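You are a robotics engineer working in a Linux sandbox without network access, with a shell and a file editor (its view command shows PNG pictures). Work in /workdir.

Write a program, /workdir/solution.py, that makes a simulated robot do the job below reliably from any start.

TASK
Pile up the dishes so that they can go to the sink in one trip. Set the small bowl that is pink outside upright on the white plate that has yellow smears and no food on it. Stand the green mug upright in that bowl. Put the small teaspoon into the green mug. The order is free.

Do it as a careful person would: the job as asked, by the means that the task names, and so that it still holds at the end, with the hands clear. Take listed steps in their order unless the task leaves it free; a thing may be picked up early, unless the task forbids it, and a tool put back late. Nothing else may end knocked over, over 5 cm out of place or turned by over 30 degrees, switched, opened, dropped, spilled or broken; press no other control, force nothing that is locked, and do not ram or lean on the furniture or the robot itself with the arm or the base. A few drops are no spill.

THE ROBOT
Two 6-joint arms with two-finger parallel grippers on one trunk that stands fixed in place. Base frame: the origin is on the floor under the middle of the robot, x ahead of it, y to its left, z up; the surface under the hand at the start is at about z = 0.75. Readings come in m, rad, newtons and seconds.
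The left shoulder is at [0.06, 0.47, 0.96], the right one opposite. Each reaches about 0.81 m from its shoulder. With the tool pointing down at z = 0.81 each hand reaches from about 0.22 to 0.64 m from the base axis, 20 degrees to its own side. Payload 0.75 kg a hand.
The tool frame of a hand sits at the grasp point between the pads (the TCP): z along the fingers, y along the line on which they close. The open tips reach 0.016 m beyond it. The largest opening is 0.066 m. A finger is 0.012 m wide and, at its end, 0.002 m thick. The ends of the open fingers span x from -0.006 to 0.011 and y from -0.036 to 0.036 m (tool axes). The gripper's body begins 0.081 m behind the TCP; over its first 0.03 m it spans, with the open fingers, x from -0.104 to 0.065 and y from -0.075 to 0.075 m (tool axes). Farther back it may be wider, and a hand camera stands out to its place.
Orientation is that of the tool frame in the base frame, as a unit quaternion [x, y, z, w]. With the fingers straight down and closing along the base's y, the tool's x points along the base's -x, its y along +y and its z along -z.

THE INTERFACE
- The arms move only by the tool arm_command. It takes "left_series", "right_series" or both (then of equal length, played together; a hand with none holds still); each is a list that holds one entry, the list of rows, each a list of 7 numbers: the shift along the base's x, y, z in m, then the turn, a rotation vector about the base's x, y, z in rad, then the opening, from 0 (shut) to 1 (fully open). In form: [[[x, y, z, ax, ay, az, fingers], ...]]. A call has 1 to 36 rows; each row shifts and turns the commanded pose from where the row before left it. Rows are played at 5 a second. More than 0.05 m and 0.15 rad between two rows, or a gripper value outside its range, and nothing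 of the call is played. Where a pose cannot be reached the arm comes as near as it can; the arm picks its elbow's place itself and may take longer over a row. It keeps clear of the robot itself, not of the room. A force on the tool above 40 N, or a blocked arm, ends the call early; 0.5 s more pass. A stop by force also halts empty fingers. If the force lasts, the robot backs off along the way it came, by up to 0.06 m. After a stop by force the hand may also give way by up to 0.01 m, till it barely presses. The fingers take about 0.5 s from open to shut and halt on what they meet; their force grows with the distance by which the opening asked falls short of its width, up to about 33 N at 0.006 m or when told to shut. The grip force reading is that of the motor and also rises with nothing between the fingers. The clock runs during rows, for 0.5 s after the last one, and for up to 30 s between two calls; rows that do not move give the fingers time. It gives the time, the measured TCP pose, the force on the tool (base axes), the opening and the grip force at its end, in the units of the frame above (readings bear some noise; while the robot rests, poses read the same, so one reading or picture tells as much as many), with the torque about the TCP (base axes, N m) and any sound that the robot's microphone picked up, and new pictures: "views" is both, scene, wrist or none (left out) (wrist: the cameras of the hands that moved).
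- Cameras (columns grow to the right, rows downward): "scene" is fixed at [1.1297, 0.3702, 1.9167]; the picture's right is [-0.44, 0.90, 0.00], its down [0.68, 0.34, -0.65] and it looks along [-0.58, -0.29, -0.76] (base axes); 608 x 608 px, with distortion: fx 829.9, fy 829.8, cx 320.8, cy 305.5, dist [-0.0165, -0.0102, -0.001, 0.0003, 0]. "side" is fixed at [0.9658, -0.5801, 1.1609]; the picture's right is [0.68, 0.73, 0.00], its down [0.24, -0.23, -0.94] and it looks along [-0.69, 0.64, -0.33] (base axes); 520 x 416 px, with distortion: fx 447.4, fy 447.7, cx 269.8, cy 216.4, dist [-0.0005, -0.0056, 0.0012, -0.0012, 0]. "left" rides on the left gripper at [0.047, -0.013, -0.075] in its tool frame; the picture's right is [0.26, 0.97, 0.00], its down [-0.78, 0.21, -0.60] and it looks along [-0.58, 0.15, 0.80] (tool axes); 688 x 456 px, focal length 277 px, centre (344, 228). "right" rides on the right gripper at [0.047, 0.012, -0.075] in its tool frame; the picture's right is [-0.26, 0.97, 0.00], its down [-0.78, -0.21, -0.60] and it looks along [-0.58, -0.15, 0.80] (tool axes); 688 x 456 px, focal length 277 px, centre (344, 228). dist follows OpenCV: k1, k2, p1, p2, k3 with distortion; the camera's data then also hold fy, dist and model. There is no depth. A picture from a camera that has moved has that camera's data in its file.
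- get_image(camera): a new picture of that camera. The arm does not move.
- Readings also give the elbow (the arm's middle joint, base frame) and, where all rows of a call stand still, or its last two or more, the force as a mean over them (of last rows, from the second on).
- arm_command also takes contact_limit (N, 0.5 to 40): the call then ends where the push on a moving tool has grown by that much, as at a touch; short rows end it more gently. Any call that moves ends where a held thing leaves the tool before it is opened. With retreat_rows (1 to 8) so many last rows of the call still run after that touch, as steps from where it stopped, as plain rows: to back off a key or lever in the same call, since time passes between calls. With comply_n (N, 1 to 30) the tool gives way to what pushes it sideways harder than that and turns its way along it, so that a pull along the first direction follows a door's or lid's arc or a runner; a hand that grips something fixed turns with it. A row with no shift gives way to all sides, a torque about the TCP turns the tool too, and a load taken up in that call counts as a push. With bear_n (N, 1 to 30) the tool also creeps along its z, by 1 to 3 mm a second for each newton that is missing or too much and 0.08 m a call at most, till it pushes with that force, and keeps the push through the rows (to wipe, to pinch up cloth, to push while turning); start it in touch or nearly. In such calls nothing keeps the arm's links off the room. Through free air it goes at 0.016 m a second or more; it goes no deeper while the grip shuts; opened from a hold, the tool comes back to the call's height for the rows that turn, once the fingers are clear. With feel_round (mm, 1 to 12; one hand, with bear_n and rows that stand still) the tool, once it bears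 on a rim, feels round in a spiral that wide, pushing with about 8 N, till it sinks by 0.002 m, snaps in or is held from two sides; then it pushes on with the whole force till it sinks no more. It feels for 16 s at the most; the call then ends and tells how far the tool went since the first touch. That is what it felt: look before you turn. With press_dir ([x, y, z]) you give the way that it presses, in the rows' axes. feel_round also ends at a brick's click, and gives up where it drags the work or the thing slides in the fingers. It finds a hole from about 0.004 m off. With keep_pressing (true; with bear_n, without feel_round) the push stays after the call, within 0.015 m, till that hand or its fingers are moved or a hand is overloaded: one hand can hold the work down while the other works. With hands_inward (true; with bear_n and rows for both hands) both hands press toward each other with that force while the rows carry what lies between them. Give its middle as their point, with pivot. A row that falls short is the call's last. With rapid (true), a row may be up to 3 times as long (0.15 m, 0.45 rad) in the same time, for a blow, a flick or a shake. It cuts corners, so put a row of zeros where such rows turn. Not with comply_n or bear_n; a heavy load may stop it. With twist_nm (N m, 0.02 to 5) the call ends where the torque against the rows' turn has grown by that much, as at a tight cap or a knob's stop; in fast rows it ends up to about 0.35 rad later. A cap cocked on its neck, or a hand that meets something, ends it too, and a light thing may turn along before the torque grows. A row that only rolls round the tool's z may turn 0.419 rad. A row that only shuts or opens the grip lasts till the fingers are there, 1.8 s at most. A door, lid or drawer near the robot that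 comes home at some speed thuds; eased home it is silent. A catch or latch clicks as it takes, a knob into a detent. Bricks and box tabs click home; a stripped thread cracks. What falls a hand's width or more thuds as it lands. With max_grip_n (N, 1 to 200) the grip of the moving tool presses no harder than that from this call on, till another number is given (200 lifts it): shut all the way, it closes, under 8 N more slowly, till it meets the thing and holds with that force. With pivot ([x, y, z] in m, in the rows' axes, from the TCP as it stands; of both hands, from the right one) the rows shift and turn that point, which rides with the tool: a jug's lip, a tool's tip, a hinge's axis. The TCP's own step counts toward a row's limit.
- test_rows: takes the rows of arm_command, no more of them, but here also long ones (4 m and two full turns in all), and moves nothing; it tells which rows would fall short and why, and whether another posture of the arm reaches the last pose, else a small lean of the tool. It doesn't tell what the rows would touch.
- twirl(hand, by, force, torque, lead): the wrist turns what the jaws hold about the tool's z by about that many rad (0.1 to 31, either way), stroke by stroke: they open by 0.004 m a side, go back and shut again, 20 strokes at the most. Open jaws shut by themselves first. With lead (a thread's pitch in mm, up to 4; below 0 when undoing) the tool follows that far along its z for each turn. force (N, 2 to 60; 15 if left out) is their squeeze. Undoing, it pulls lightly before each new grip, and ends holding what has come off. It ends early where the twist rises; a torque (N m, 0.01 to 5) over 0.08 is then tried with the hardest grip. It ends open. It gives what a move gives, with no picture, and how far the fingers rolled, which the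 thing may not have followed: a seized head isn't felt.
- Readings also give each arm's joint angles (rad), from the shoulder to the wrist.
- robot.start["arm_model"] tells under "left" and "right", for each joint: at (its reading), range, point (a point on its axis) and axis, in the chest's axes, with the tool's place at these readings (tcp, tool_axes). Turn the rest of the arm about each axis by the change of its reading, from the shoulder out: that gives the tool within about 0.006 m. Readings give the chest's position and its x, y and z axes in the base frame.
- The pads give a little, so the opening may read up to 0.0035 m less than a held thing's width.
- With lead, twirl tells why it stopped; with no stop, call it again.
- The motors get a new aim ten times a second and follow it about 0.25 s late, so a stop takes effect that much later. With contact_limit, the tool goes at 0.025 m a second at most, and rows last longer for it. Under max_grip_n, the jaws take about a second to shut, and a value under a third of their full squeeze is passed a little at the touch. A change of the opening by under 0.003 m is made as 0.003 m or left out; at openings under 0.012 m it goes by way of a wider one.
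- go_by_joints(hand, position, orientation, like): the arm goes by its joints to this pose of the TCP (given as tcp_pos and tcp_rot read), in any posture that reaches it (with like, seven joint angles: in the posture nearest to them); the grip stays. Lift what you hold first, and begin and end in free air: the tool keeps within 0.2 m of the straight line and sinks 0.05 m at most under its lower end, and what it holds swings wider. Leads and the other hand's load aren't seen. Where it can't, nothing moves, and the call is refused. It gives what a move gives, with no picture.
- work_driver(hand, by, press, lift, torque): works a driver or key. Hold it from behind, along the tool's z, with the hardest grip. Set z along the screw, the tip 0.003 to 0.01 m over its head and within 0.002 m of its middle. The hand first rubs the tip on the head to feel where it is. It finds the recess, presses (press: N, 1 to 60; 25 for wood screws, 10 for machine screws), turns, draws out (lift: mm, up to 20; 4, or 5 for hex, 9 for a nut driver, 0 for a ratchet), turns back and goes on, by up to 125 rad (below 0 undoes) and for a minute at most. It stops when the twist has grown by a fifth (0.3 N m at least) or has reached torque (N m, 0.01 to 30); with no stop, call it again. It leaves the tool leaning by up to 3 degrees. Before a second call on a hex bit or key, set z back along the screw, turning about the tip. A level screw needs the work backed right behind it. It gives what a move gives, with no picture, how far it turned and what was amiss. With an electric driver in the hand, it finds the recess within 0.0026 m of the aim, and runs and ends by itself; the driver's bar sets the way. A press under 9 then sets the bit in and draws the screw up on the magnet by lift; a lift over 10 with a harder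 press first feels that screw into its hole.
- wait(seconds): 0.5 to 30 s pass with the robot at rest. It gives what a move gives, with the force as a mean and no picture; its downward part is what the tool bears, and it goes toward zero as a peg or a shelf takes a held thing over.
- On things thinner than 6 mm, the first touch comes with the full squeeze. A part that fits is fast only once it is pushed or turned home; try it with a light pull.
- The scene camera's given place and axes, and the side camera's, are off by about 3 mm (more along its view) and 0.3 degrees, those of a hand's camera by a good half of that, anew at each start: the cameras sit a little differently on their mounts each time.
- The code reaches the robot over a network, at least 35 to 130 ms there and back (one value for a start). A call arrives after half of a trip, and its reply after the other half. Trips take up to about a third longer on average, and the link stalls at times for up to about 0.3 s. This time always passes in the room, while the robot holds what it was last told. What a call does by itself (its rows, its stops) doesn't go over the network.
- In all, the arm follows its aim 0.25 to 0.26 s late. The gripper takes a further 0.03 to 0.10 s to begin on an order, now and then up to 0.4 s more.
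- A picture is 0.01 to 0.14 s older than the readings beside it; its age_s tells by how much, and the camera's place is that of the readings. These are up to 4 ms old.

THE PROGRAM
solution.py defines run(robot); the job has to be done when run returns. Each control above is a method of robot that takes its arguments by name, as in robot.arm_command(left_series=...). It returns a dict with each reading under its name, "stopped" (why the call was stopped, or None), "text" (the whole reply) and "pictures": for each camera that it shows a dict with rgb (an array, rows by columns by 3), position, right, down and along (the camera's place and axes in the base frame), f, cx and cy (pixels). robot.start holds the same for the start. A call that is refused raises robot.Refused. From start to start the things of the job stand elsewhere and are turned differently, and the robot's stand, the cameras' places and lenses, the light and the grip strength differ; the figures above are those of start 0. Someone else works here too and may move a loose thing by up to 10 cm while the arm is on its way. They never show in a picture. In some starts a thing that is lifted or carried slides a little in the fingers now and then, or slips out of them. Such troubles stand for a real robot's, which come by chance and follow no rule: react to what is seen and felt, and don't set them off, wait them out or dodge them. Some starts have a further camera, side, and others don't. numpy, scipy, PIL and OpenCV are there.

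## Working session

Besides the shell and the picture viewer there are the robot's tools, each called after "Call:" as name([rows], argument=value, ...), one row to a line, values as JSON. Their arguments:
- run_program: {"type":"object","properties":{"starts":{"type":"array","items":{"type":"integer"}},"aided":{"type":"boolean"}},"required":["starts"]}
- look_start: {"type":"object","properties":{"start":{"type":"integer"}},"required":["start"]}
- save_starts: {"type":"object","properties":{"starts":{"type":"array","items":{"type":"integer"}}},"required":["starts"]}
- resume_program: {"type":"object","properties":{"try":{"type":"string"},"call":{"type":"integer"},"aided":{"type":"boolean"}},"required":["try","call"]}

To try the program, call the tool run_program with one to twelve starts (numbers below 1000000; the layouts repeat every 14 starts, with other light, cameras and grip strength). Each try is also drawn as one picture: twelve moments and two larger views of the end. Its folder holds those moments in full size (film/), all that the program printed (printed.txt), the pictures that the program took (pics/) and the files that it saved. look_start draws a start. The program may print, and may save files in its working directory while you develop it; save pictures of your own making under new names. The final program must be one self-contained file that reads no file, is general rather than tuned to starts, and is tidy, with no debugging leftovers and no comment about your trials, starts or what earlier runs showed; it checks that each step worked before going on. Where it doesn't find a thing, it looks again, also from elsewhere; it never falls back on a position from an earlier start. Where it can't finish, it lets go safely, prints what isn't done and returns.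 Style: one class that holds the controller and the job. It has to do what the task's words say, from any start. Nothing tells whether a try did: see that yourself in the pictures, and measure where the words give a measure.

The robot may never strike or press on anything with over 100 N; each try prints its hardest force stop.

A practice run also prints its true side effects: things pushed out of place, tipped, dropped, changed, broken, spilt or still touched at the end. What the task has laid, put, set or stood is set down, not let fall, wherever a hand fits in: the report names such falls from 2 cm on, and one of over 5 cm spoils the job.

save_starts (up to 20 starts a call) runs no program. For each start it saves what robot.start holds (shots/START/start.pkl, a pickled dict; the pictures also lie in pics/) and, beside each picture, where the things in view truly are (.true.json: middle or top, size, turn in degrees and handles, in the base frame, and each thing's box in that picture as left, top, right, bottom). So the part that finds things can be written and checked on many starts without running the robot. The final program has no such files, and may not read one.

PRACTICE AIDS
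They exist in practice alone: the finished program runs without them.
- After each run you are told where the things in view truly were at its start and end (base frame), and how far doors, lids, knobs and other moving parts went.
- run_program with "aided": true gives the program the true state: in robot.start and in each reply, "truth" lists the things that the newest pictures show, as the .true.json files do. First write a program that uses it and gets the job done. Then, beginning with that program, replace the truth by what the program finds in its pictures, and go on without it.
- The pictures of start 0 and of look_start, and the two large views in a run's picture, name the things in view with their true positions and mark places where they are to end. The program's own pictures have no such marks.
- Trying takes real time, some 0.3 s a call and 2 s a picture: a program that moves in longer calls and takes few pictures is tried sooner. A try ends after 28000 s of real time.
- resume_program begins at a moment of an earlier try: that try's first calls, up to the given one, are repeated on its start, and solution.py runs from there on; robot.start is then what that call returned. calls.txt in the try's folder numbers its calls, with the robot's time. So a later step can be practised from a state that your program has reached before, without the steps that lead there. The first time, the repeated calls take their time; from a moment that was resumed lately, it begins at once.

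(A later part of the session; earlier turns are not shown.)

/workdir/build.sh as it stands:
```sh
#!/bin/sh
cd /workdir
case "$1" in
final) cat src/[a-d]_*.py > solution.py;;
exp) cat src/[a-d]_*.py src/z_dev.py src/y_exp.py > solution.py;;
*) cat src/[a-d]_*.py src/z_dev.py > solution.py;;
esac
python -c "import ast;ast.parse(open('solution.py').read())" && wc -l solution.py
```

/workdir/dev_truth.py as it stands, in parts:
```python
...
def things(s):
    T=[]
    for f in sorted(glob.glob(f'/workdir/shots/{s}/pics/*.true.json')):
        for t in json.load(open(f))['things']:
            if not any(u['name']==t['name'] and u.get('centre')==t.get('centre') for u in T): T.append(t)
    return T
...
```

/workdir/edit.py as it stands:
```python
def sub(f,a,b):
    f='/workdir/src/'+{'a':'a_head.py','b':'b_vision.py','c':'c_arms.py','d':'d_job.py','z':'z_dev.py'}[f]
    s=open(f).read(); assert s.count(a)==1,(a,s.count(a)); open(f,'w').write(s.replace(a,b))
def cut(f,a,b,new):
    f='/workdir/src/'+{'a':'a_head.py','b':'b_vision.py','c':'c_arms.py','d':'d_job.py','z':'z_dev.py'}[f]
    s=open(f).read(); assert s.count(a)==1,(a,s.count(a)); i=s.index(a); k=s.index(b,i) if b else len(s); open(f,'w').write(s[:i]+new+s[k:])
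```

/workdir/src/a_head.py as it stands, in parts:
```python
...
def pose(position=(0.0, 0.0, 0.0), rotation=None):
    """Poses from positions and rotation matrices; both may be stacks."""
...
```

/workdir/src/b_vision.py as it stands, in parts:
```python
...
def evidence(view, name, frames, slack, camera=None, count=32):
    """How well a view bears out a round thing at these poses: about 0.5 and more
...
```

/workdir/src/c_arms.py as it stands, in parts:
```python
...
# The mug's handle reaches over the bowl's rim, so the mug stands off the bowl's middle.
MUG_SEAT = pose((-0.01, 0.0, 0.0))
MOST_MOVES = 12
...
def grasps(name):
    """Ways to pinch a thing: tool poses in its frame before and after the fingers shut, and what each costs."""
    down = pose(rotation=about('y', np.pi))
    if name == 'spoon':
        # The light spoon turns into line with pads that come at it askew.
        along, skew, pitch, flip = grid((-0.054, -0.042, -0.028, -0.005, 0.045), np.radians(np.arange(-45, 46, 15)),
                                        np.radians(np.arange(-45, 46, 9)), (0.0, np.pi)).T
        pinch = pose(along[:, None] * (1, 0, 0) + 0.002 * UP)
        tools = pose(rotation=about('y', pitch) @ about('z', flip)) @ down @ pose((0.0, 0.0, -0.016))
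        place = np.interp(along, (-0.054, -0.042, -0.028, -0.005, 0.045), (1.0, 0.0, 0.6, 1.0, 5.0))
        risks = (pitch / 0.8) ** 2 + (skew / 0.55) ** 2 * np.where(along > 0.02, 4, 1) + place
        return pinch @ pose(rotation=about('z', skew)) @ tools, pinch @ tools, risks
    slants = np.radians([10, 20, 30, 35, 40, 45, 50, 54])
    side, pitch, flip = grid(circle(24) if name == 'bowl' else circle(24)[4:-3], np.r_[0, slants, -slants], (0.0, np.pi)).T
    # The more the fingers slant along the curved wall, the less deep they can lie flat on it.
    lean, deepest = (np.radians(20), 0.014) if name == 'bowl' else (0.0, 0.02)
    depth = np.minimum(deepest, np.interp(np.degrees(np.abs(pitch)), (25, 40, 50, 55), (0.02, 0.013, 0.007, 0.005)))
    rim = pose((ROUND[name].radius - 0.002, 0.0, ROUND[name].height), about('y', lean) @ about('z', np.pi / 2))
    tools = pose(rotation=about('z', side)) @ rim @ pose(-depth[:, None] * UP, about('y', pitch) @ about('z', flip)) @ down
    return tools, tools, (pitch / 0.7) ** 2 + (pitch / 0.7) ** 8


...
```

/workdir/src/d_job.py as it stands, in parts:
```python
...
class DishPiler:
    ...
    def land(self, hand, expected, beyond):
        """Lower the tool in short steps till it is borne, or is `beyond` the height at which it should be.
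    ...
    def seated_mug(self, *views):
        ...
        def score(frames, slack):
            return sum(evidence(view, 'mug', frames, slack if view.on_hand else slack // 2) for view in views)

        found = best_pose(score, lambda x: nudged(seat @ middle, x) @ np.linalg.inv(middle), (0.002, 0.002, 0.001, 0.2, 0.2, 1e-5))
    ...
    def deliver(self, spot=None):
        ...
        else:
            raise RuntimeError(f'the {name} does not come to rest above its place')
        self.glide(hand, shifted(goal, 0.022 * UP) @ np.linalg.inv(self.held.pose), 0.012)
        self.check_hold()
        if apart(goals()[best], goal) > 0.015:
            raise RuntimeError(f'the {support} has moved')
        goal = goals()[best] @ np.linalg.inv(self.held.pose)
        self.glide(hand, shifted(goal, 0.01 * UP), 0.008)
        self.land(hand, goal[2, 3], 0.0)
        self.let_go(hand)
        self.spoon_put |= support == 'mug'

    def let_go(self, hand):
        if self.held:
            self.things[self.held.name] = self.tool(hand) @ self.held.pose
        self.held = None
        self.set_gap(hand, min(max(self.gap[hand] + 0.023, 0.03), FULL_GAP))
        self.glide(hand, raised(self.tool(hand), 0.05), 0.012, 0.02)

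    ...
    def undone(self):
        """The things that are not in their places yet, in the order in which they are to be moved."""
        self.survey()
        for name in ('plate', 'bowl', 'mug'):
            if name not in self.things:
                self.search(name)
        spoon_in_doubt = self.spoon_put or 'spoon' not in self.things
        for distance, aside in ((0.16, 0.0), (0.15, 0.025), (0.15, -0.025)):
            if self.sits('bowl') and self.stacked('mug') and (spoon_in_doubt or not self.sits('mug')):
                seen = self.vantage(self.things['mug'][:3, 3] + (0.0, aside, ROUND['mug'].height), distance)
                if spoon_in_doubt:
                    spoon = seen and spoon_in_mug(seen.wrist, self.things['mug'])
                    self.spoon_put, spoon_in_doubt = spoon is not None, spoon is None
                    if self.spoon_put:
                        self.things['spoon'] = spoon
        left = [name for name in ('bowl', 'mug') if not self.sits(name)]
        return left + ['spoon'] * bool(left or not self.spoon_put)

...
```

View /workdir/viz/a.png

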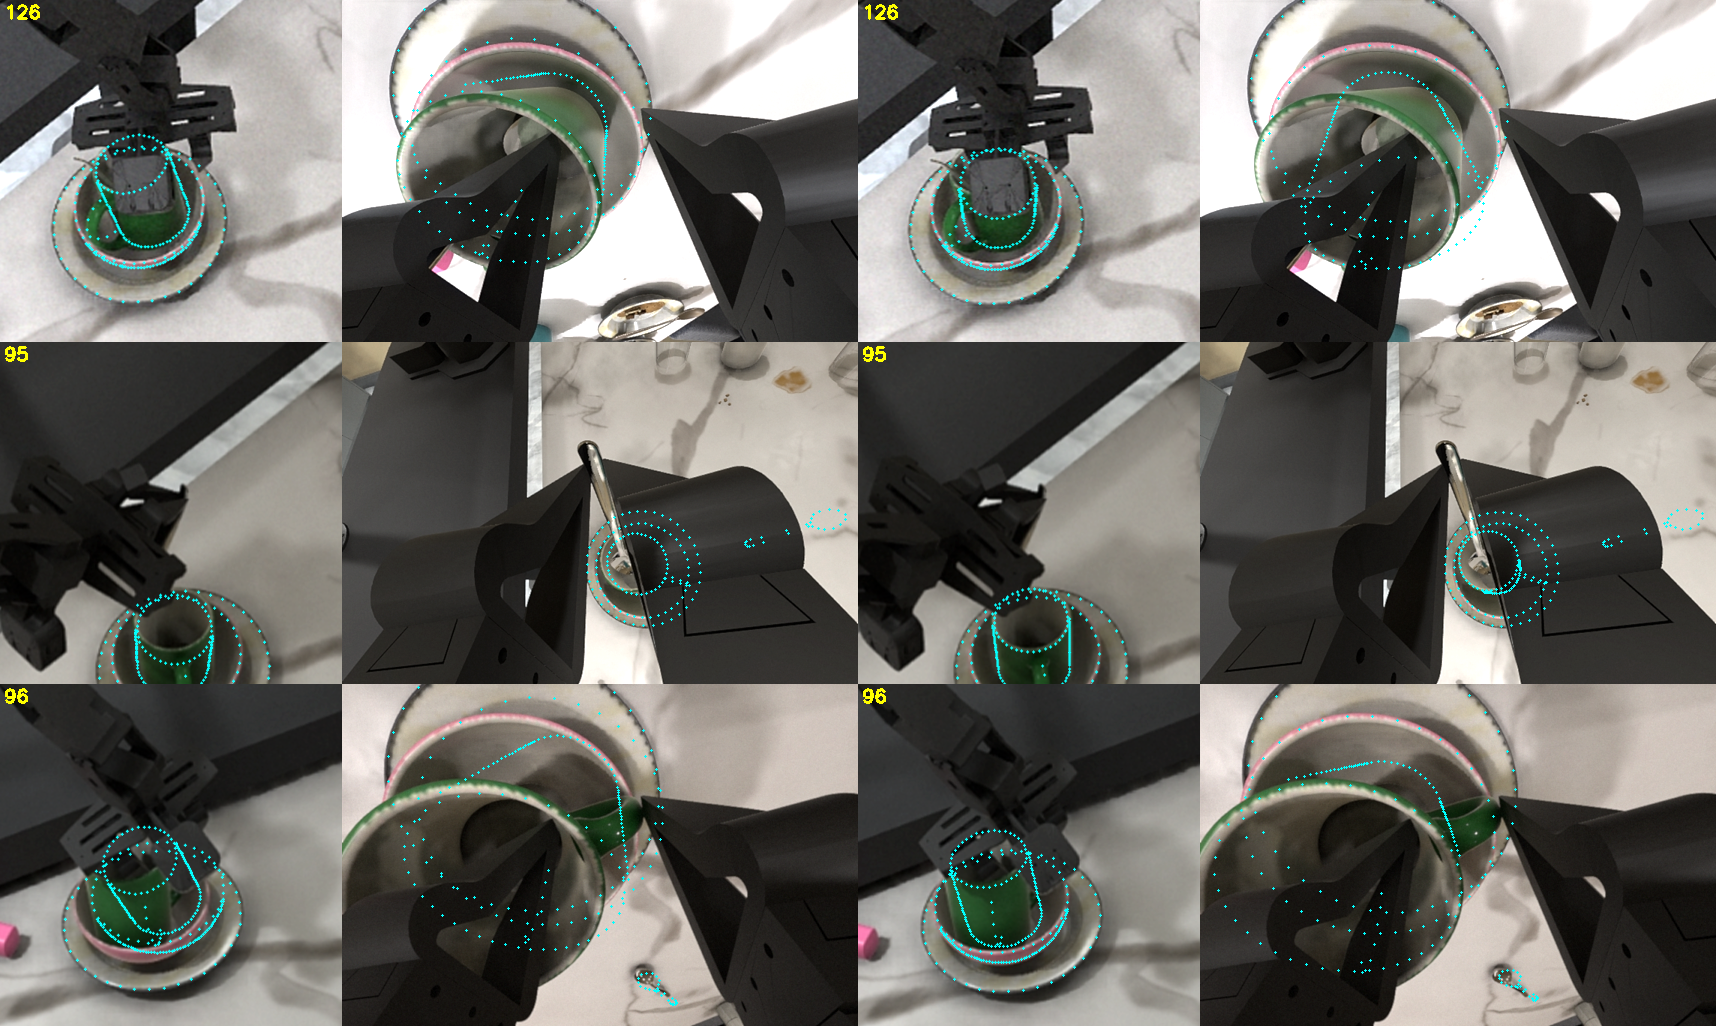

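```bash
cd /workdir && python - <<'E'
from edit import *
sub('d',"""            return sum(evidence(view, 'mug', frames, slack if view.on_hand else slack // 2) for view in views)
""","""            return sum(2 * evidence(view, 'mug', frames, slack) if view.on_hand else evidence(view, 'mug', frames, slack // 2)
                       for view in views)
""")
sub('c','MUG_SEAT = pose((-0.01, 0.0, 0.0))','MUG_SEAT = pose((-0.0112, 0.0, 0.0))')
sub('d',"""        self.land(hand, goal[2, 3], 0.0)
        self.let_go(hand)
        self.spoon_put |= support == 'mug'
""","""        # A push through the spoon would rock the mug, so the spoon is let go just short of the floor.
        self.land(hand, goal[2, 3] + 0.007 * (support == 'mug'), 0.0)
        self.let_go(hand)
        self.spoon_put |= support == 'mug'
""")
sub('d',"""            if self.spoon_put:
                del self.things['spoon']
""","""            if self.spoon_put:
                self.things.pop('spoon', None)
""")
E
python dev_m5.py 14 | head -1; python dev_m3.py 14 | tail -40
```

```text
415 rms 2.71 mean -0.42 n>4 42 jumps>6mm 8
start53 67 T 3 est 2 old 2 [ 0. -3.  0. -1.  7.]
start53 105 T 4 est 1 old 4 [-0. -1. -0. -2.  1.]
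start44 70 T 3 est 7 old 6 [-6.  1.  1. -2.  2.]
start47 76 T 6 est 7 old 7 [-1.  1. -0. -6. 15.]
start54 72 T 6 est 7 old 7 [ 1. -0. -2. -5. -4.]
start55 73 T 5 est 1 old 1 [-3. -3. -0.  2.  7.]
start56 64 T 4 est 3 old 2 [-5. -2. -1.  2.  2.]
start57 75 T 5 est 7 old 6 [ 1. -0. -2. -4. -3.]
start58 65 T 6 est 1 old 1 [-5.  1.  1. -1.  7.]
start58 151 T 16 est 15 old 15 [ 0. -1.  1. -2.  6.]
start58 235 T 2 est 6 old 6 [-1.  1.  0. -1. -8.]
start59 65 T 2 est 4 old 4 [-3. -3. -2. -6. -2.]
start60 67 T 3 est 1 old 2 [-1. -0. -0. -0.  9.]
start60 258 T 8 est 5 old 6 [ 0. -1.  1.  1.  8.]
start61 76 T 3 est 1 old 0 [-0.  3. -1. -4. 12.]
start62 69 T 4 est 6 old 6 [-6.  4. -2. -9. -3.]
start62 145 T 11 est 7 old 10 [-1.  1.  1. -6. -1.]
start63 72 T 3 est 5 old 4 [ 1. -2. -2. -5. -3.]
start63 180 T 10 est 9 old 8 [-2. -1.  2. -5. -8.]
start47 70 T 10 est 5 old 5 [-1.  0.  3. -2.  5.]
start54 66 T 5 est 5 old 4 [ 0.  0. -3. -4. -3.]
start54 107 T 5 est 5 old 5 [-0.  0. -2. -4. -1.]
start64 81 T 6 est 4 old 5 [-0. -3. -2. -1. -3.]
start66 67 T 10 est 6 old 6 [-5. -2. -1. -3. -6.]
start66 105 T 17 est 13 old 13 [ -6.  -1.   1.  -5. -13.]
start66 146 T 53 est 47 old 47 [ -4.   6.   2.   4. -16.]
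start68 74 T 9 est 11 old 8 [-3.  1. -3. -7. -9.]
start70 75 T 4 est 3 old 3 [-1.  1. -1. -0. -4.]
start72 69 T 3 est 1 old 2 [-4.  2. -0. -1.  7.]
start72 159 T 4 est 1 old 2 [-2.  1. -0. -2.  6.]
start74 64 T 4 est 4 old 4 [-1. -2.  1.  2. 12.]
start74 180 T 11 est 7 old 7 [-1.  0. -1. -1.  5.]
start75 68 T 6 est 10 old 10 [-7. -3.  1. -3. -4.]
start76 74 T 7 est 5 old 5 [-2.  1. -1. -4. -1.]
start76 246 T 9 est 8 old 8 [-3.  1. -1. -5.  9.]
start77 91 T 3 est 1 old 1 [-2. -1. -0. -3. -5.]
start77 128 T 3 est 2 old 2 [-1. -1. -0. -3. -0.]
start82 68 T 1 est 2 old 2 [ 0. -2.  1. -0.  1.]
start82 109 T 2 est 3 old 2 [-2. -2.  0. -2.  6.]
rms 2.6632939761794288 max 6.326110892566431
```

```bash
cd /workdir && python - <<'E'
from edit import *
sub('c',"np.where(along > 0.02, 4, 1)","np.where(along > -0.02, 4, 1)")
E
./build.sh
```

```text
1641 solution.py
```

Call:
run_program(starts=[83,84,85,86,87,88,89,90,91,92,93,94], aided=true)

```text
start 83: the program ran to its end; ended at 225 s after 153 calls; force stops 0; side effects: none; picture: runs/017_start83/film.png
truly, at the start (base frame, m): small bowl middle [0.342, 0.226, 0.781], turned 90.0 degrees; curry plate middle [0.335, -0.065, 0.764], turned -178.0 degrees; mug middle [0.58, 0.105, 0.797], turned -122.0 degrees; teaspoon middle [0.625, -0.204, 0.757], turned -177.0 degrees; toothpick holder middle [0.279, -0.311, 0.764], turned -46.0 degrees; holder cap middle [0.254, -0.334, 0.764], turned -49.0 degrees; tumbler middle [0.53, 0.345, 0.796], turned -90.0 degrees
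truly, at the end (base frame, m): small bowl middle [0.339, -0.066, 0.786], turned 75.0 degrees; curry plate middle [0.335, -0.065, 0.764], turned -178.0 degrees; mug middle [0.33, -0.067, 0.821], turned -160.0 degrees; teaspoon middle [0.339, -0.048, 0.842], turned -46.0 degrees; jug lid middle [0.482, -0.552, 0.97], turned 28.0 degrees; water jug middle [0.46, -0.564, 0.859], turned 28.0 degrees; holder cap middle [0.254, -0.334, 0.764], turned -49.0 degrees; toothpick holder middle [0.279, -0.311, 0.764], turned -46.0 degrees; yoghurt plate middle [0.296, -0.655, 0.764], turned -15.0 degrees; jug lid middle [0.551, -0.72, 0.997], turned 2.0 degrees; tumbler middle [0.53, 0.345, 0.796], turned -90.0 degrees
S:bmp W: e[-4, 3, -11] r[-1.5, -1.0, 0.1] g0.0070 s* (0.342 -0.043 0.955 t72)[-1 5 -3 T73]
143 196s look r S:bmp W:m e[-6, 7, -11] r[-1.3, -2.0, 0.0] g0.0070 s* (0.343 -0.040 0.868 t71)[-1 10 -5 T74]
145 land [ 2.9 -0.8]
149 210s SURVEY m (0.353 -0.053 0.773 t3)[3 7 -2 T2] b (0.342 -0.060 0.755 t0)[3 6 -0 T0] p (0.338 -0.059 0.750 t0)[3 6 -0 T0]
152 217s look r S:bmp W:bmp e[4, 3, -3] r[-3.3, -2.9, 0.3] g0.0658 
UNDONE []
                                                                                                                                                                                                                                                                                                                                                                                                                                                                                                                                                                                                                                                                                                                                                                                                                                                                                                                                                                                                                                                                                                                                                                                                                                                                                                      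                                                                                                                                                                                                                                                                                                                                                                                                                                                                                                                                                                                                                                                                                                                                                                          
TILTS {'b': 0, 'p': 0, 'm': 2, 's': 61}
END calls 153 clock 224.5 cpu 22

start 84: the program ran to its end; ended at 283 s after 188 calls; force stops 0; side effects: none; picture: runs/017_start84/film.png
truly, at the start (base frame, m): small bowl middle [0.427, 0.224, 0.781], turned -115.0 degrees; curry plate middle [0.292, -0.047, 0.764], turned 93.0 degrees; mug middle [0.492, 0.008, 0.797], turned -168.0 degrees; teaspoon middle [0.644, -0.107, 0.757], turned -123.0 degrees; toothpick holder middle [0.279, -0.261, 0.764], turned -46.0 degrees; holder cap middle [0.254, -0.284, 0.764], turned -49.0 degrees
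truly, at the end (base frame, m): small bowl middle [0.297, -0.052, 0.786], turned -149.0 degrees; curry plate middle [0.292, -0.047, 0.764], turned 93.0 degrees; mug middle [0.29, -0.054, 0.822], turned 177.0 degrees; teaspoon middle [0.295, -0.037, 0.842], turned -61.0 degrees; jug lid middle [0.482, -0.502, 0.97], turned 28.0 degrees; water jug middle [0.46, -0.514, 0.859], turned 28.0 degrees; yoghurt plate middle [0.296, -0.605, 0.764], turned -15.0 degrees; jug lid middle [0.551, -0.67, 0.997], turned 2.0 degrees; holder cap middle [0.254, -0.284, 0.764], turned -49.0 degrees; toothpick holder middle [0.279, -0.261, 0.764], turned -46.0 degrees; tumbler middle [0.53, 0.395, 0.796], turned -90.0 degrees; water jug middle [0.529, -0.671, 0.869], turned 2.0 degrees
 S:bmp W: e[-12, 10, -9] r[-2.4, -4.2, -0.2] g0.0072 s* (0.296 -0.039 0.956 t72)[-4 7 2 T75]
178 256s look r S:bmp W: e[-14, 10, -9] r[-2.4, -4.1, -0.2] g0.0072 s* (0.296 -0.038 0.868 t72)[-3 9 1 T76]
180 land [ 4.9 -0.1]
184 270s SURVEY m (0.304 -0.054 0.773 t5)[-5 4 -2 T7] b (0.298 -0.049 0.755 t0)[1 3 0 T0] p (0.294 -0.045 0.750 t0)[2 2 -0 T0]
187 276s look l S:bmp W:bmp e[-4, 5, 0] r[-2.4, 0.1, 2.6] g0.0660 
UNDONE []
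                                                                                                                                                                                                                                                                                                                                                                                                                                                                                                                                                                                                                                                                                                                                                                                                                                                                                                                                                                                                                                                                                                                                                                                                                                                                                                                                                                                                                                                                                                                                                                                                                                                                                                                                                                                                                                                                                                                                                                                                                                                                                
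TILTS {'b': 0, 'p': 0, 'm': 7, 's': 58}
END calls 188 clock 282.6 cpu 25

start 85: the program ran to its end; ended at 305 s after 211 calls; force stops 0; side effects: none; picture: runs/017_start85/film.png
truly, at the start (base frame, m): small bowl middle [0.316, 0.138, 0.781], turned -136.0 degrees; curry plate middle [0.348, -0.159, 0.764], turned -64.0 degrees; mug middle [0.606, -0.073, 0.797], turned -130.0 degrees; teaspoon middle [0.613, -0.237, 0.757], turned -27.0 degrees; toothpick holder middle [0.279, -0.361, 0.764], turned -46.0 degrees; holder cap middle [0.255, -0.384, 0.764], turned -49.0 degrees; jug lid middle [0.482, -0.602, 0.97], turned 28.0 degrees; chicken scrap middle [0.63, -0.432, 0.765], turned -117.0 degrees; chicken bone middle [0.645, -0.439, 0.766], turned -142.0 degrees; tumbler middle [0.53, 0.295, 0.796], turned -90.0 degrees; water jug middle [0.46, -0.614, 0.859], turned 28.0 degrees; bread crumb middle [0.598, 0.147, 0.752], turned 60.0 degrees; chicken scrap middle [0.651, -0.459, 0.767], turned -70.0 degrees; bread crumb middle [0.61, 0.15, 0.752], turned -90.0 degrees; bread crumb middle [0.614, 0.137, 0.752], turned -40.0 degrees; flatbread piece middle [0.665, -0.442, 0.758]
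truly, at the end (base frame, m): small bowl middle [0.356, -0.153, 0.786], turned 172.0 degrees; curry plate middle [0.348, -0.159, 0.764], turned -64.0 degrees; mug middle [0.352, -0.16, 0.821], turned -102.0 degrees; teaspoon middle [0.338, -0.132, 0.842], turned -40.0 degrees; jug lid middle [0.482, -0.602, 0.97], turned 28.0 degrees; holder cap middle [0.255, -0.384, 0.764], turned -49.0 degrees; toothpick holder middle [0.279, -0.361, 0.764], turned -46.0 degrees; water jug middle [0.46, -0.614, 0.859], turned 28.0 degrees; yoghurt plate middle [0.296, -0.705, 0.764], turned -15.0 degrees; jug lid middle [0.551, -0.77, 0.997], turned 2.0 degrees
e[-11, 1, -9] r[-1.3, -5.0, -0.6] g0.0050 s* (0.344 -0.133 0.960 t71)[-9 5 -3 T108]
201 282s look r S:bmp W: e[-11, 1, -9] r[-1.3, -5.0, -0.6] g0.0050 s* (0.340 -0.132 0.868 t72)[-8 6 -5 T107]
203 land [ 4.  -0.7]
207 293s SURVEY m (0.357 -0.148 0.774 t6)[-5 -7 -1 T4] b (0.351 -0.157 0.755 t0)[-5 -4 0 T0] p (0.343 -0.164 0.750 t0)[-5 -5 -0 T0]
210 299s look r S:bmp W:bmp e[-3, -3, 1] r[-4.6, -1.0, 3.2] g0.0660 
UNDONE []
                                                                                                                                                                                                                                                                                                                                                                                                                                                                                                                                                                                                                                                                                                                                                                                                                                                                                                                                                                                                                                                                                                                                                                                                                                                                                                                                                                  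                                                                                                                                                                                                                                                                                                                                                                                                                                                                                                                                                                                                                                                                                                              
TILTS {'b': 0, 'p': 0, 'm': 4, 's': 124}
END calls 211 clock 305.0 cpu 28

start 86: the program ran to its end; ended at 265 s after 189 calls; force stops 0; side effects: none; picture: runs/017_start86/film.png
truly, at the start (base frame, m): small bowl middle [0.35, 0.037, 0.781], turned 40.0 degrees; curry plate middle [0.296, -0.202, 0.764], turned 100.0 degrees; mug middle [0.467, 0.056, 0.797], turned 86.0 degrees; teaspoon middle [0.617, -0.111, 0.757], turned -156.0 degrees; tumbler middle [0.48, 0.295, 0.796], turned -90.0 degrees; toothpick holder middle [0.229, -0.361, 0.764], turned -46.0 degrees; holder cap middle [0.204, -0.384, 0.764], turned -49.0 degrees; mug middle [0.615, 0.275, 0.797], turned 110.0 degrees
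truly, at the end (base frame, m): small bowl middle [0.303, -0.198, 0.786], turned 23.0 degrees; curry plate middle [0.296, -0.202, 0.764], turned 100.0 degrees; mug middle [0.303, -0.189, 0.821], turned 94.0 degrees; teaspoon middle [0.297, -0.191, 0.842], turned -72.0 degrees; jug lid middle [0.432, -0.602, 0.97], turned 28.0 degrees; water jug middle [0.41, -0.614, 0.859], turned 28.0 degrees; holder cap middle [0.204, -0.384, 0.764], turned -49.0 degrees; toothpick holder middle [0.229, -0.361, 0.764], turned -46.0 degrees; jug lid middle [0.501, -0.77, 0.997], turned 2.0 degrees; yoghurt plate middle [0.246, -0.705, 0.764], turned -15.0 degrees; tumbler middle [0.48, 0.295, 0.796], turned -90.0 degrees
S:bmp W:bm e[0, 8, -13] r[-2.7, -4.1, 2.1] g0.0082 s* (0.306 -0.192 0.955 t72)[8 4 -3 T74]
179 245s look r S:bmp W:m e[-2, 8, -12] r[-2.8, -4.1, 2.0] g0.0082 s* (0.306 -0.188 0.869 t72)[9 5 -5 T74]
181 land [ 1.8 -2.8]
185 257s SURVEY m (0.305 -0.205 0.773 t2)[-1 1 0 T5] b (0.309 -0.198 0.755 t0)[6 -0 0 T0] p (0.303 -0.203 0.750 t0)[7 -1 -0 T0]
188 261s look r S:bmp W:bmp e[1, -3, -10] r[0.5, -3.8, 4.7] g0.0660 
UNDONE []
                                                                                                                                                                                                                                                                                                                                                                                                                                                                                                                                                                                                                                                                                                                                                                                                                                                                                                                                                                                                                                                                                                                                                                                                                                                                                                        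                                                                                                                                                                                                                                                                                                                                                                                                                                                                                                                                                                                                                                                                                                                                                                        
TILTS {'b': 0, 'p': 0, 'm': 5, 's': 63}
END calls 189 clock 265.2 cpu 25

start 87: the program ran to its end; ended at 654 s after 432 calls; force stops 0; side effects: serving spoon was pushed out of place; scrap was pushed out of place; picture: runs/017_start87/film.png
truly, at the start (base frame, m): small bowl middle [0.277, 0.179, 0.781], turned -153.0 degrees; curry plate middle [0.366, -0.136, 0.764], turned 12.0 degrees; mug middle [0.504, 0.168, 0.797], turned 166.0 degrees; teaspoon middle [0.636, -0.207, 0.757], turned -174.0 degrees; toothpick holder middle [0.279, -0.311, 0.764], turned -46.0 degrees; holder cap middle [0.255, -0.334, 0.764], turned -49.0 degrees; tumbler middle [0.53, 0.345, 0.796], turned -90.0 degrees; bread crumb middle [0.61, 0.2, 0.752], turned -90.0 degrees
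truly, at the end (base frame, m): small bowl middle [0.363, -0.137, 0.786], turned -178.0 degrees; curry plate middle [0.366, -0.136, 0.764], turned 12.0 degrees; mug middle [0.371, -0.132, 0.821], turned 41.0 degrees; teaspoon middle [0.551, -0.315, 0.769], turned 151.0 degrees; jug lid middle [0.482, -0.552, 0.97], turned 28.0 degrees; water jug middle [0.46, -0.564, 0.859], turned 28.0 degrees; holder cap middle [0.255, -0.334, 0.764], turned -49.0 degrees; toothpick holder middle [0.279, -0.311, 0.764], turned -46.0 degrees; yoghurt plate middle [0.296, -0.655, 0.764], turned -15.0 degrees; jug lid middle [0.551, -0.72, 0.997], turned 2.0 degrees; tumbler middle [0.53, 0.345, 0.796], turned -90.0 degrees
26 s* (0.549 -0.314 0.778 t4)[-2 2 -13 T14]
423 635s look r S:bmp W: e[2, 2, -4] r[0.0, 0.0, -4.9] g0.0026 s* (0.549 -0.313 0.775 t4)[-2 3 -13 T13]
427 land [ 9.2  6.7  3.3 -0.8]
432 654s SURVEY m (0.354 -0.147 0.773 t3)[-2 -1 -1 T4] b (0.365 -0.139 0.755 t0)[2 -2 -0 T0] p (0.366 -0.137 0.750 t0)[0 -1 -0 T0] s (0.551 -0.317 0.750 t0)[-0 -2 -12 T17]
UNDONE ['spoon']
Not done: the spoon was not seen in its place in the mug.
                                                                                                                                                                                                                                                                                                                                                                                                                                                                                                                                                                                                                                                                                                                                                                                                                                                                                                                                                                                                                                                                                                                                                                                                                                                                                                       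                                                                                                                                                                                                                                                                                                                                                                                                                                                                                                                                                                                                                                                                                                                                                                         
TILTS {'b': 0, 'p': 0, 'm': 4, 's': 17}
END calls 432 clock 654.2 cpu 47

start 88: the program ran to its end; ended at 361 s after 244 calls; force stops 0; side effects: none; picture: runs/017_start88/film.png
truly, at the start (base frame, m): small bowl middle [0.412, 0.218, 0.781], turned 51.0 degrees; curry plate middle [0.35, -0.026, 0.764], turned 2.0 degrees; mug middle [0.589, 0.112, 0.797], turned -91.0 degrees; teaspoon middle [0.541, -0.087, 0.757], turned -175.0 degrees; toothpick holder middle [0.279, -0.261, 0.764], turned -46.0 degrees; holder cap middle [0.254, -0.284, 0.764], turned -49.0 degrees
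truly, at the end (base frame, m): small bowl middle [0.355, -0.03, 0.786], turned 22.0 degrees; curry plate middle [0.35, -0.026, 0.764], turned 2.0 degrees; mug middle [0.351, -0.039, 0.821], turned -120.0 degrees; teaspoon middle [0.376, -0.027, 0.842], turned 158.0 degrees; jug lid middle [0.482, -0.502, 0.97], turned 28.0 degrees; water jug middle [0.46, -0.514, 0.859], turned 28.0 degrees; yoghurt plate middle [0.296, -0.605, 0.764], turned -15.0 degrees; jug lid middle [0.551, -0.67, 0.997], turned 2.0 degrees; holder cap middle [0.254, -0.284, 0.764], turned -49.0 degrees; toothpick holder middle [0.279, -0.261, 0.764], turned -46.0 degrees; water jug middle [0.529, -0.671, 0.869], turned 2.0 degrees; tumbler middle [0.53, 0.395, 0.796], turned -90.0 degrees
.954 t72)[0 5 -1 T76]
231 334s look r S:bmp W: e[6, -5, -2] r[-1.0, 0.6, 0.1] g0.0069 s* (0.369 -0.021 0.870 t72)[-1 5 -2 T77]
233 land [ 3.2 -2.4]
237 347s SURVEY m (0.354 -0.016 0.773 t1)[-7 6 -1 T2] b (0.349 -0.025 0.755 t0)[-6 5 0 T0] p (0.346 -0.021 0.750 t0)[-4 5 0 T0]
240 353s look l S:bmp W:bmp e[-8, 2, -4] r[-0.4, -3.4, -1.7] g0.0660 
243 354s look l S:bmp W:bmp e[-7, 3, -4] r[-0.4, -3.3, -1.7] g0.0660 
UNDONE []
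                                                                                                                                                                                                                                                                                                                                                                                                                                                                                                                                                                                                                                                                                                                                                                                                                                                                                                                                                                                                                                                                                                                                                                                                                                                                                                                                                                                                                                                                                                                                                                                                                                                                                                                                                                                                                                                                                                                                                                                                                                                                                
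TILTS {'b': 0, 'p': 0, 'm': 2, 's': 65}
END calls 244 clock 360.5 cpu 33

start 89: the program ran to its end; ended at 343 s after 239 calls; force stops 0; side effects: none; picture: runs/017_start89/film.png
truly, at the start (base frame, m): small bowl middle [0.389, 0.251, 0.781], turned 11.0 degrees; curry plate middle [0.382, -0.108, 0.764], turned -100.0 degrees; mug middle [0.454, 0.084, 0.797], turned -3.0 degrees; teaspoon middle [0.619, -0.108, 0.757], turned 7.0 degrees; toothpick holder middle [0.279, -0.311, 0.764], turned -46.0 degrees; holder cap middle [0.254, -0.334, 0.764], turned -49.0 degrees; tumbler middle [0.53, 0.345, 0.796], turned -90.0 degrees
truly, at the end (base frame, m): small bowl middle [0.385, -0.113, 0.786], turned -35.0 degrees; curry plate middle [0.382, -0.108, 0.764], turned -100.0 degrees; mug middle [0.391, -0.12, 0.821], turned -41.0 degrees; teaspoon middle [0.365, -0.094, 0.841], turned -53.0 degrees; jug lid middle [0.482, -0.552, 0.97], turned 28.0 degrees; water jug middle [0.46, -0.564, 0.859], turned 28.0 degrees; holder cap middle [0.254, -0.334, 0.764], turned -49.0 degrees; toothpick holder middle [0.279, -0.311, 0.764], turned -46.0 degrees; yoghurt plate middle [0.296, -0.655, 0.764], turned -15.0 degrees; jug lid middle [0.551, -0.72, 0.997], turned 2.0 degrees; tumbler middle [0.53, 0.345, 0.796], turned -90.0 degrees
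e[-5, 7, -13] r[-3.8, -0.7, -0.1] g0.0084 s* (0.367 -0.093 0.959 t72)[-2 8 -1 T74]
228 317s look r S:bmp W:bmp e[-6, 6, -13] r[-3.8, -0.6, -0.3] g0.0084 s* (0.367 -0.091 0.868 t72)[-1 7 -2 T74]
231 land [ 4.8  0.7 -3. ]
235 330s SURVEY m (0.373 -0.106 0.773 t3)[-1 1 -1 T3] b (0.387 -0.110 0.755 t0)[2 3 0 T0] p (0.385 -0.106 0.750 t0)[3 2 -0 T0]
238 336s look r S:bmp W:bmp e[3, 7, -2] r[-3.8, -3.4, -0.4] g0.0660 
UNDONE []
                                                                                                                                                                                                                                                                                                                                                                                                                                                                                                                                                                                                                                                                                                                                                                                                                                                                                                                                                                                                                                                                                                                                                                                                                                                                                                                                                                                                                                                                                                                                                                                                                                                                                                                                                                                                                                                                                                                                                                                                                                                      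                          
TILTS {'b': 0, 'p': 0, 'm': 3, 's': 62}
END calls 239 clock 342.7 cpu 28

start 90: the program ran to its end; ended at 497 s after 338 calls; force stops 2, the hardest at 40 N; side effects: none; picture: runs/017_start90/film.png
truly, at the start (base frame, m): small bowl middle [0.33, 0.241, 0.781], turned 34.0 degrees; curry plate middle [0.288, -0.006, 0.764], turned -61.0 degrees; mug middle [0.659, 0.148, 0.797], turned 59.0 degrees; teaspoon middle [0.577, -0.072, 0.757], turned -107.0 degrees; toothpick holder middle [0.279, -0.211, 0.764], turned -46.0 degrees; holder cap middle [0.254, -0.234, 0.764], turned -49.0 degrees; tumbler middle [0.53, 0.445, 0.796], turned -90.0 degrees; bread crumb middle [0.61, 0.3, 0.752], turned -90.0 degrees; bread crumb middle [0.617, 0.311, 0.752], turned 10.0 degrees
truly, at the end (base frame, m): small bowl middle [0.282, -0.011, 0.786], turned 19.0 degrees; curry plate middle [0.288, -0.006, 0.764], turned -61.0 degrees; mug middle [0.292, -0.01, 0.821], turned 5.0 degrees; teaspoon middle [0.258, 0.0, 0.838], turned -55.0 degrees; jug lid middle [0.482, -0.452, 0.97], turned 28.0 degrees; water jug middle [0.46, -0.464, 0.859], turned 28.0 degrees; jug lid middle [0.551, -0.62, 0.997], turned 2.0 degrees; yoghurt plate middle [0.296, -0.555, 0.764], turned -15.0 degrees; water jug middle [0.529, -0.621, 0.869], turned 2.0 degrees; holder cap middle [0.254, -0.234, 0.764], turned -49.0 degrees; tumbler middle [0.53, 0.445, 0.796], turned -90.0 degrees; toothpick holder middle [0.279, -0.211, 0.764], turned -46.0 degrees
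s look r S:bmp W: e[3, 8, 8] r[3.3, 0.1, -0.9] g0.0067 s* (0.260 0.002 0.959 t72)[-6 11 -0 T76]
328 470s look r S:bmp W: e[3, 8, 8] r[3.3, 0.1, -0.9] g0.0066 s* (0.264 -0.001 0.868 t72)[-7 11 1 T75]
330 land [ 3.3 -1.6]
334 484s SURVEY m (0.274 -0.011 0.774 t8)[1 9 -1 T6] b (0.283 -0.001 0.755 t0)[1 10 0 T0] p (0.291 0.005 0.750 t0)[3 11 -0 T0]
337 490s look l S:bmp W:bmp e[4, 15, -7] r[1.1, -0.6, -4.2] g0.0659 
UNDONE []
                                                                                                                                                                                                                                                                                                                                                                                                                                                                                                                                                                                                                                                                                                                                                                                                                                                                                                                                                                                                                                                                                                                                                                                                                                                                                                                                                                                                                                                                                                                                                                                                                                                                                                                                                                                                                                                                                                                                                                                                                                                      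                          
TILTS {'b': 0, 'p': 0, 'm': 6, 's': 57}
END calls 338 clock 496.5 cpu 41

start 91: the program ran to its end; ended at 243 s after 168 calls; force stops 0; side effects: none; picture: runs/017_start91/film.png
truly, at the start (base frame, m): small bowl middle [0.257, 0.155, 0.781], turned 169.0 degrees; curry plate middle [0.286, -0.118, 0.764], turned -103.0 degrees; mug middle [0.519, 0.141, 0.797], turned 76.0 degrees; teaspoon middle [0.576, -0.16, 0.757], turned -47.0 degrees; toothpick holder middle [0.279, -0.311, 0.764], turned -46.0 degrees; holder cap middle [0.254, -0.334, 0.764], turned -49.0 degrees; tumbler middle [0.53, 0.345, 0.796], turned -90.0 degrees; bread crumb middle [0.61, 0.2, 0.752], turned -90.0 degrees
truly, at the end (base frame, m): small bowl middle [0.286, -0.118, 0.786], turned 173.0 degrees; curry plate middle [0.286, -0.118, 0.764], turned -103.0 degrees; mug middle [0.291, -0.112, 0.821], turned 48.0 degrees; teaspoon middle [0.268, -0.11, 0.842], turned -62.0 degrees; jug lid middle [0.482, -0.552, 0.97], turned 28.0 degrees; water jug middle [0.46, -0.564, 0.859], turned 28.0 degrees; holder cap middle [0.254, -0.334, 0.764], turned -49.0 degrees; toothpick holder middle [0.279, -0.311, 0.764], turned -46.0 degrees; yoghurt plate middle [0.296, -0.655, 0.764], turned -15.0 degrees; jug lid middle [0.551, -0.72, 0.997], turned 2.0 degrees
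k r S:bmp W:bmp e[1, 4, 8] r[1.3, 1.4, -3.4] g0.0073 s* (0.269 -0.119 0.955 t72)[-2 -0 1 T75]
158 222s look r S:bmp W:bp e[3, 3, 6] r[1.1, 1.1, -3.7] g0.0073 s* (0.272 -0.121 0.867 t72)[-2 -1 1 T75]
160 land [ 3.4 -2.1]
164 234s SURVEY m (0.277 -0.130 0.774 t3)[1 -2 -1 T3] b (0.287 -0.120 0.755 t0)[1 -2 0 T0] p (0.288 -0.120 0.750 t0)[2 -2 0 T0]
167 238s look r S:bmp W:bmp e[-4, -2, 2] r[2.1, 1.1, -2.4] g0.0661 
UNDONE []
                                                                                                                                                                                                                                                                                                                                                                                                                                                                                                                                                                                                                                                                                                                                                                                                                                                                                                                                                                                                                                                                                                                                                                                                                                                                                                                                                                                                                                                                                                                                                                                                                                                                                                                                                                                                                                                                                                                                                                                                                                                      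                          
TILTS {'b': 0, 'p': 0, 'm': 3, 's': 61}
END calls 168 clock 243.1 cpu 23

start 92: the program ran to its end; ended at 292 s after 199 calls; force stops 28, the hardest at 40 N; side effects: none; picture: runs/017_start92/film.png
truly, at the start (base frame, m): small bowl middle [0.278, 0.146, 0.781], turned 94.0 degrees; curry plate middle [0.34, -0.224, 0.764], turned -120.0 degrees; mug middle [0.648, -0.099, 0.797], turned -139.0 degrees; teaspoon middle [0.621, -0.366, 0.757], turned -177.0 degrees; toothpick holder middle [0.278, -0.411, 0.764], turned -46.0 degrees; chicken scrap middle [0.63, -0.482, 0.765], turned -117.0 degrees; jug lid middle [0.482, -0.652, 0.97], turned 28.0 degrees; tumbler middle [0.53, 0.245, 0.796], turned -90.0 degrees; chicken bone middle [0.645, -0.489, 0.766], turned -142.0 degrees; chicken scrap middle [0.651, -0.509, 0.767], turned -70.0 degrees; flatbread piece middle [0.665, -0.492, 0.758]; chicken scrap middle [0.672, -0.495, 0.765], turned -105.0 degrees
truly, at the end (base frame, m): small bowl middle [0.338, -0.222, 0.786], turned 81.0 degrees; curry plate middle [0.34, -0.224, 0.764], turned -120.0 degrees; mug middle [0.644, 0.006, 0.797], turned -156.0 degrees; teaspoon middle [0.621, -0.366, 0.757], turned -177.0 degrees; jug lid middle [0.482, -0.652, 0.97], turned 28.0 degrees; holder cap middle [0.254, -0.434, 0.764], turned -49.0 degrees; toothpick holder middle [0.278, -0.411, 0.764], turned -46.0 degrees; water jug middle [0.46, -0.664, 0.859], turned 28.0 degrees; yoghurt plate middle [0.296, -0.755, 0.764], turned -15.0 degrees
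t0)[3 -7 -0 T0] s (0.622 -0.375 0.750 t0)[1 -9 0 T0]
UNDONE ['mug', 'spoon']
Trouble: no hand can bring the mug to the bowl
199 285s SURVEY m (0.665 0.009 0.750 t0)[5 -6 0 T0] b (0.340 -0.230 0.755 t0)[2 -8 0 T0] p (0.343 -0.231 0.750 t0)[3 -7 -0 T0] s (0.622 -0.375 0.750 t0)[1 -9 0 T0]
UNDONE ['mug', 'spoon']
Not done: the mug was not seen in its place in the bowl.
Not done: the spoon was not seen in its place in the mug.
                                                                                                                                                                                                                                                                                                                                                                                                                                                                                                                                                                                                                                                                                                                                                                                                                                                                                                                                                                                                                                                                                                                                                                                                                                                                                                                                                                                                                                                                                                                                                                                                                                                                                                                                                                                                                                                                                                                                                                                                                                                     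                           
TILTS {'b': 0, 'p': 0, 'm': 0, 's': 0}
END calls 199 clock 285.0 cpu 29

start 93: the program ran to its end; ended at 399 s after 230 calls; force stops 0; side effects: none; picture: runs/017_start93/film.png
truly, at the start (base frame, m): small bowl middle [0.328, 0.2, 0.781], turned -44.0 degrees; curry plate middle [0.303, -0.177, 0.764], turned -85.0 degrees; mug middle [0.566, 0.007, 0.797], turned 92.0 degrees; teaspoon middle [0.56, -0.215, 0.757], turned 66.0 degrees; toothpick holder middle [0.279, -0.361, 0.764], turned -46.0 degrees; holder cap middle [0.255, -0.384, 0.764], turned -49.0 degrees; tumbler middle [0.53, 0.295, 0.796], turned -90.0 degrees; bread crumb middle [0.61, 0.15, 0.752], turned -90.0 degrees
truly, at the end (base frame, m): small bowl middle [0.31, -0.171, 0.786], turned -101.0 degrees; curry plate middle [0.303, -0.177, 0.764], turned -85.0 degrees; mug middle [0.308, -0.161, 0.821], turned 99.0 degrees; teaspoon middle [0.385, -0.145, 0.757], turned -69.0 degrees; jug lid middle [0.482, -0.602, 0.97], turned 28.0 degrees; holder cap middle [0.255, -0.384, 0.764], turned -49.0 degrees; toothpick holder middle [0.279, -0.361, 0.764], turned -46.0 degrees; water jug middle [0.46, -0.614, 0.859], turned 28.0 degrees; yoghurt plate middle [0.296, -0.705, 0.764], turned -15.0 degrees; jug lid middle [0.551, -0.77, 0.997], turned 2.0 degrees
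0s look l S:bmp W: e[-6, 1, -5] r[-1.6, 0.6, -3.3] g0.0659 
214 350s look r S:bmp W:bmp e[-10, 2, 3] r[-0.8, -4.1, -1.5] g0.0659 
218 362s look r S:bmp W:bmp e[-14, -3, -3] r[-2.0, -0.4, -2.8] g0.0659 
222 376s look l S:bmp W:bp e[-5, 0, -5] r[0.9, 0.6, -2.7] g0.0659 
226 389s look l S:bmp W: e[-6, 1, -5] r[-1.6, 0.6, -3.3] g0.0659 
Trouble: the spoon was not found
Not done: the spoon was not seen in its place in the mug.
                                                                                                                                                                                                                                                                                                                                                                                                                                                                                                                                                                                                                                                                                                                                                                                                                                                                                                                                                                                                                                                                                                                                                                                                                                                                                                                                                                                                                                                                                                                                                                                                                                                                                                                                                                                                                                                                                                                                                                                                                                                      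                          
TILTS {'b': 0, 'p': 0, 'm': 7, 's': 18}
END calls 230 clock 398.6 cpu 36

start 94: the program ran to its end; ended at 299 s after 201 calls; force stops 0; side effects: none; picture: runs/017_start94/film.png
truly, at the start (base frame, m): small bowl middle [0.278, -0.033, 0.781], turned 32.0 degrees; curry plate middle [0.342, -0.304, 0.764], turned 53.0 degrees; mug middle [0.524, -0.231, 0.797], turned -90.0 degrees; teaspoon middle [0.616, -0.245, 0.757], turned 98.0 degrees; tumbler middle [0.53, 0.145, 0.796], turned -90.0 degrees; toothpick holder middle [0.279, -0.511, 0.764], turned -46.0 degrees; holder cap middle [0.255, -0.534, 0.764], turned -49.0 degrees; mug middle [0.665, 0.125, 0.797], turned 110.0 degrees
truly, at the end (base frame, m): small bowl middle [0.341, -0.297, 0.786], turned 4.0 degrees; curry plate middle [0.342, -0.304, 0.764], turned 53.0 degrees; mug middle [0.339, -0.307, 0.82], turned -94.0 degrees; teaspoon middle [0.353, -0.297, 0.84], turned 120.0 degrees; toothpick holder middle [0.279, -0.511, 0.764], turned -46.0 degrees; holder cap middle [0.255, -0.534, 0.764], turned -49.0 degrees; jug lid middle [0.482, -0.752, 0.97], turned 28.0 degrees; water jug middle [0.46, -0.764, 0.859], turned 28.0 degrees
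W:bmp e[0, -21, 4] r[0.1, -0.4, -10.9] g0.0070 s* (0.343 -0.307 0.957 t72)[-3 -13 2 T74]
191 278s look r S:bmp W:p e[2, -21, 4] r[0.1, -1.0, -10.6] g0.0070 s* (0.345 -0.306 0.869 t72)[-4 -10 0 T75]
193 land [ 3.  -0.8]
197 291s SURVEY m (0.336 -0.290 0.773 t2)[-2 -2 0 T4] b (0.340 -0.301 0.755 t0)[-1 -4 0 T0] p (0.342 -0.307 0.750 t0)[0 -3 -0 T0]
200 295s look r S:bmp W:bmp e[0, -12, 3] r[0.0, 2.8, 0.5] g0.0659 
UNDONE []
                                                                                                                                                                                                                                                                                                                                                                                                                                                                                                                                                                                                                                                                                                                                                                                                                                                                                                                                                                                                                                                                                                                                                                                                                                                                                                                                                                                                                                                                                                                                                                                                                                                                                                                                                                                                                                                                                                                                                                                                                                                      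                          
TILTS {'b': 0, 'p': 0, 'm': 4, 's': 66}
END calls 201 clock 298.5 cpu 27
```

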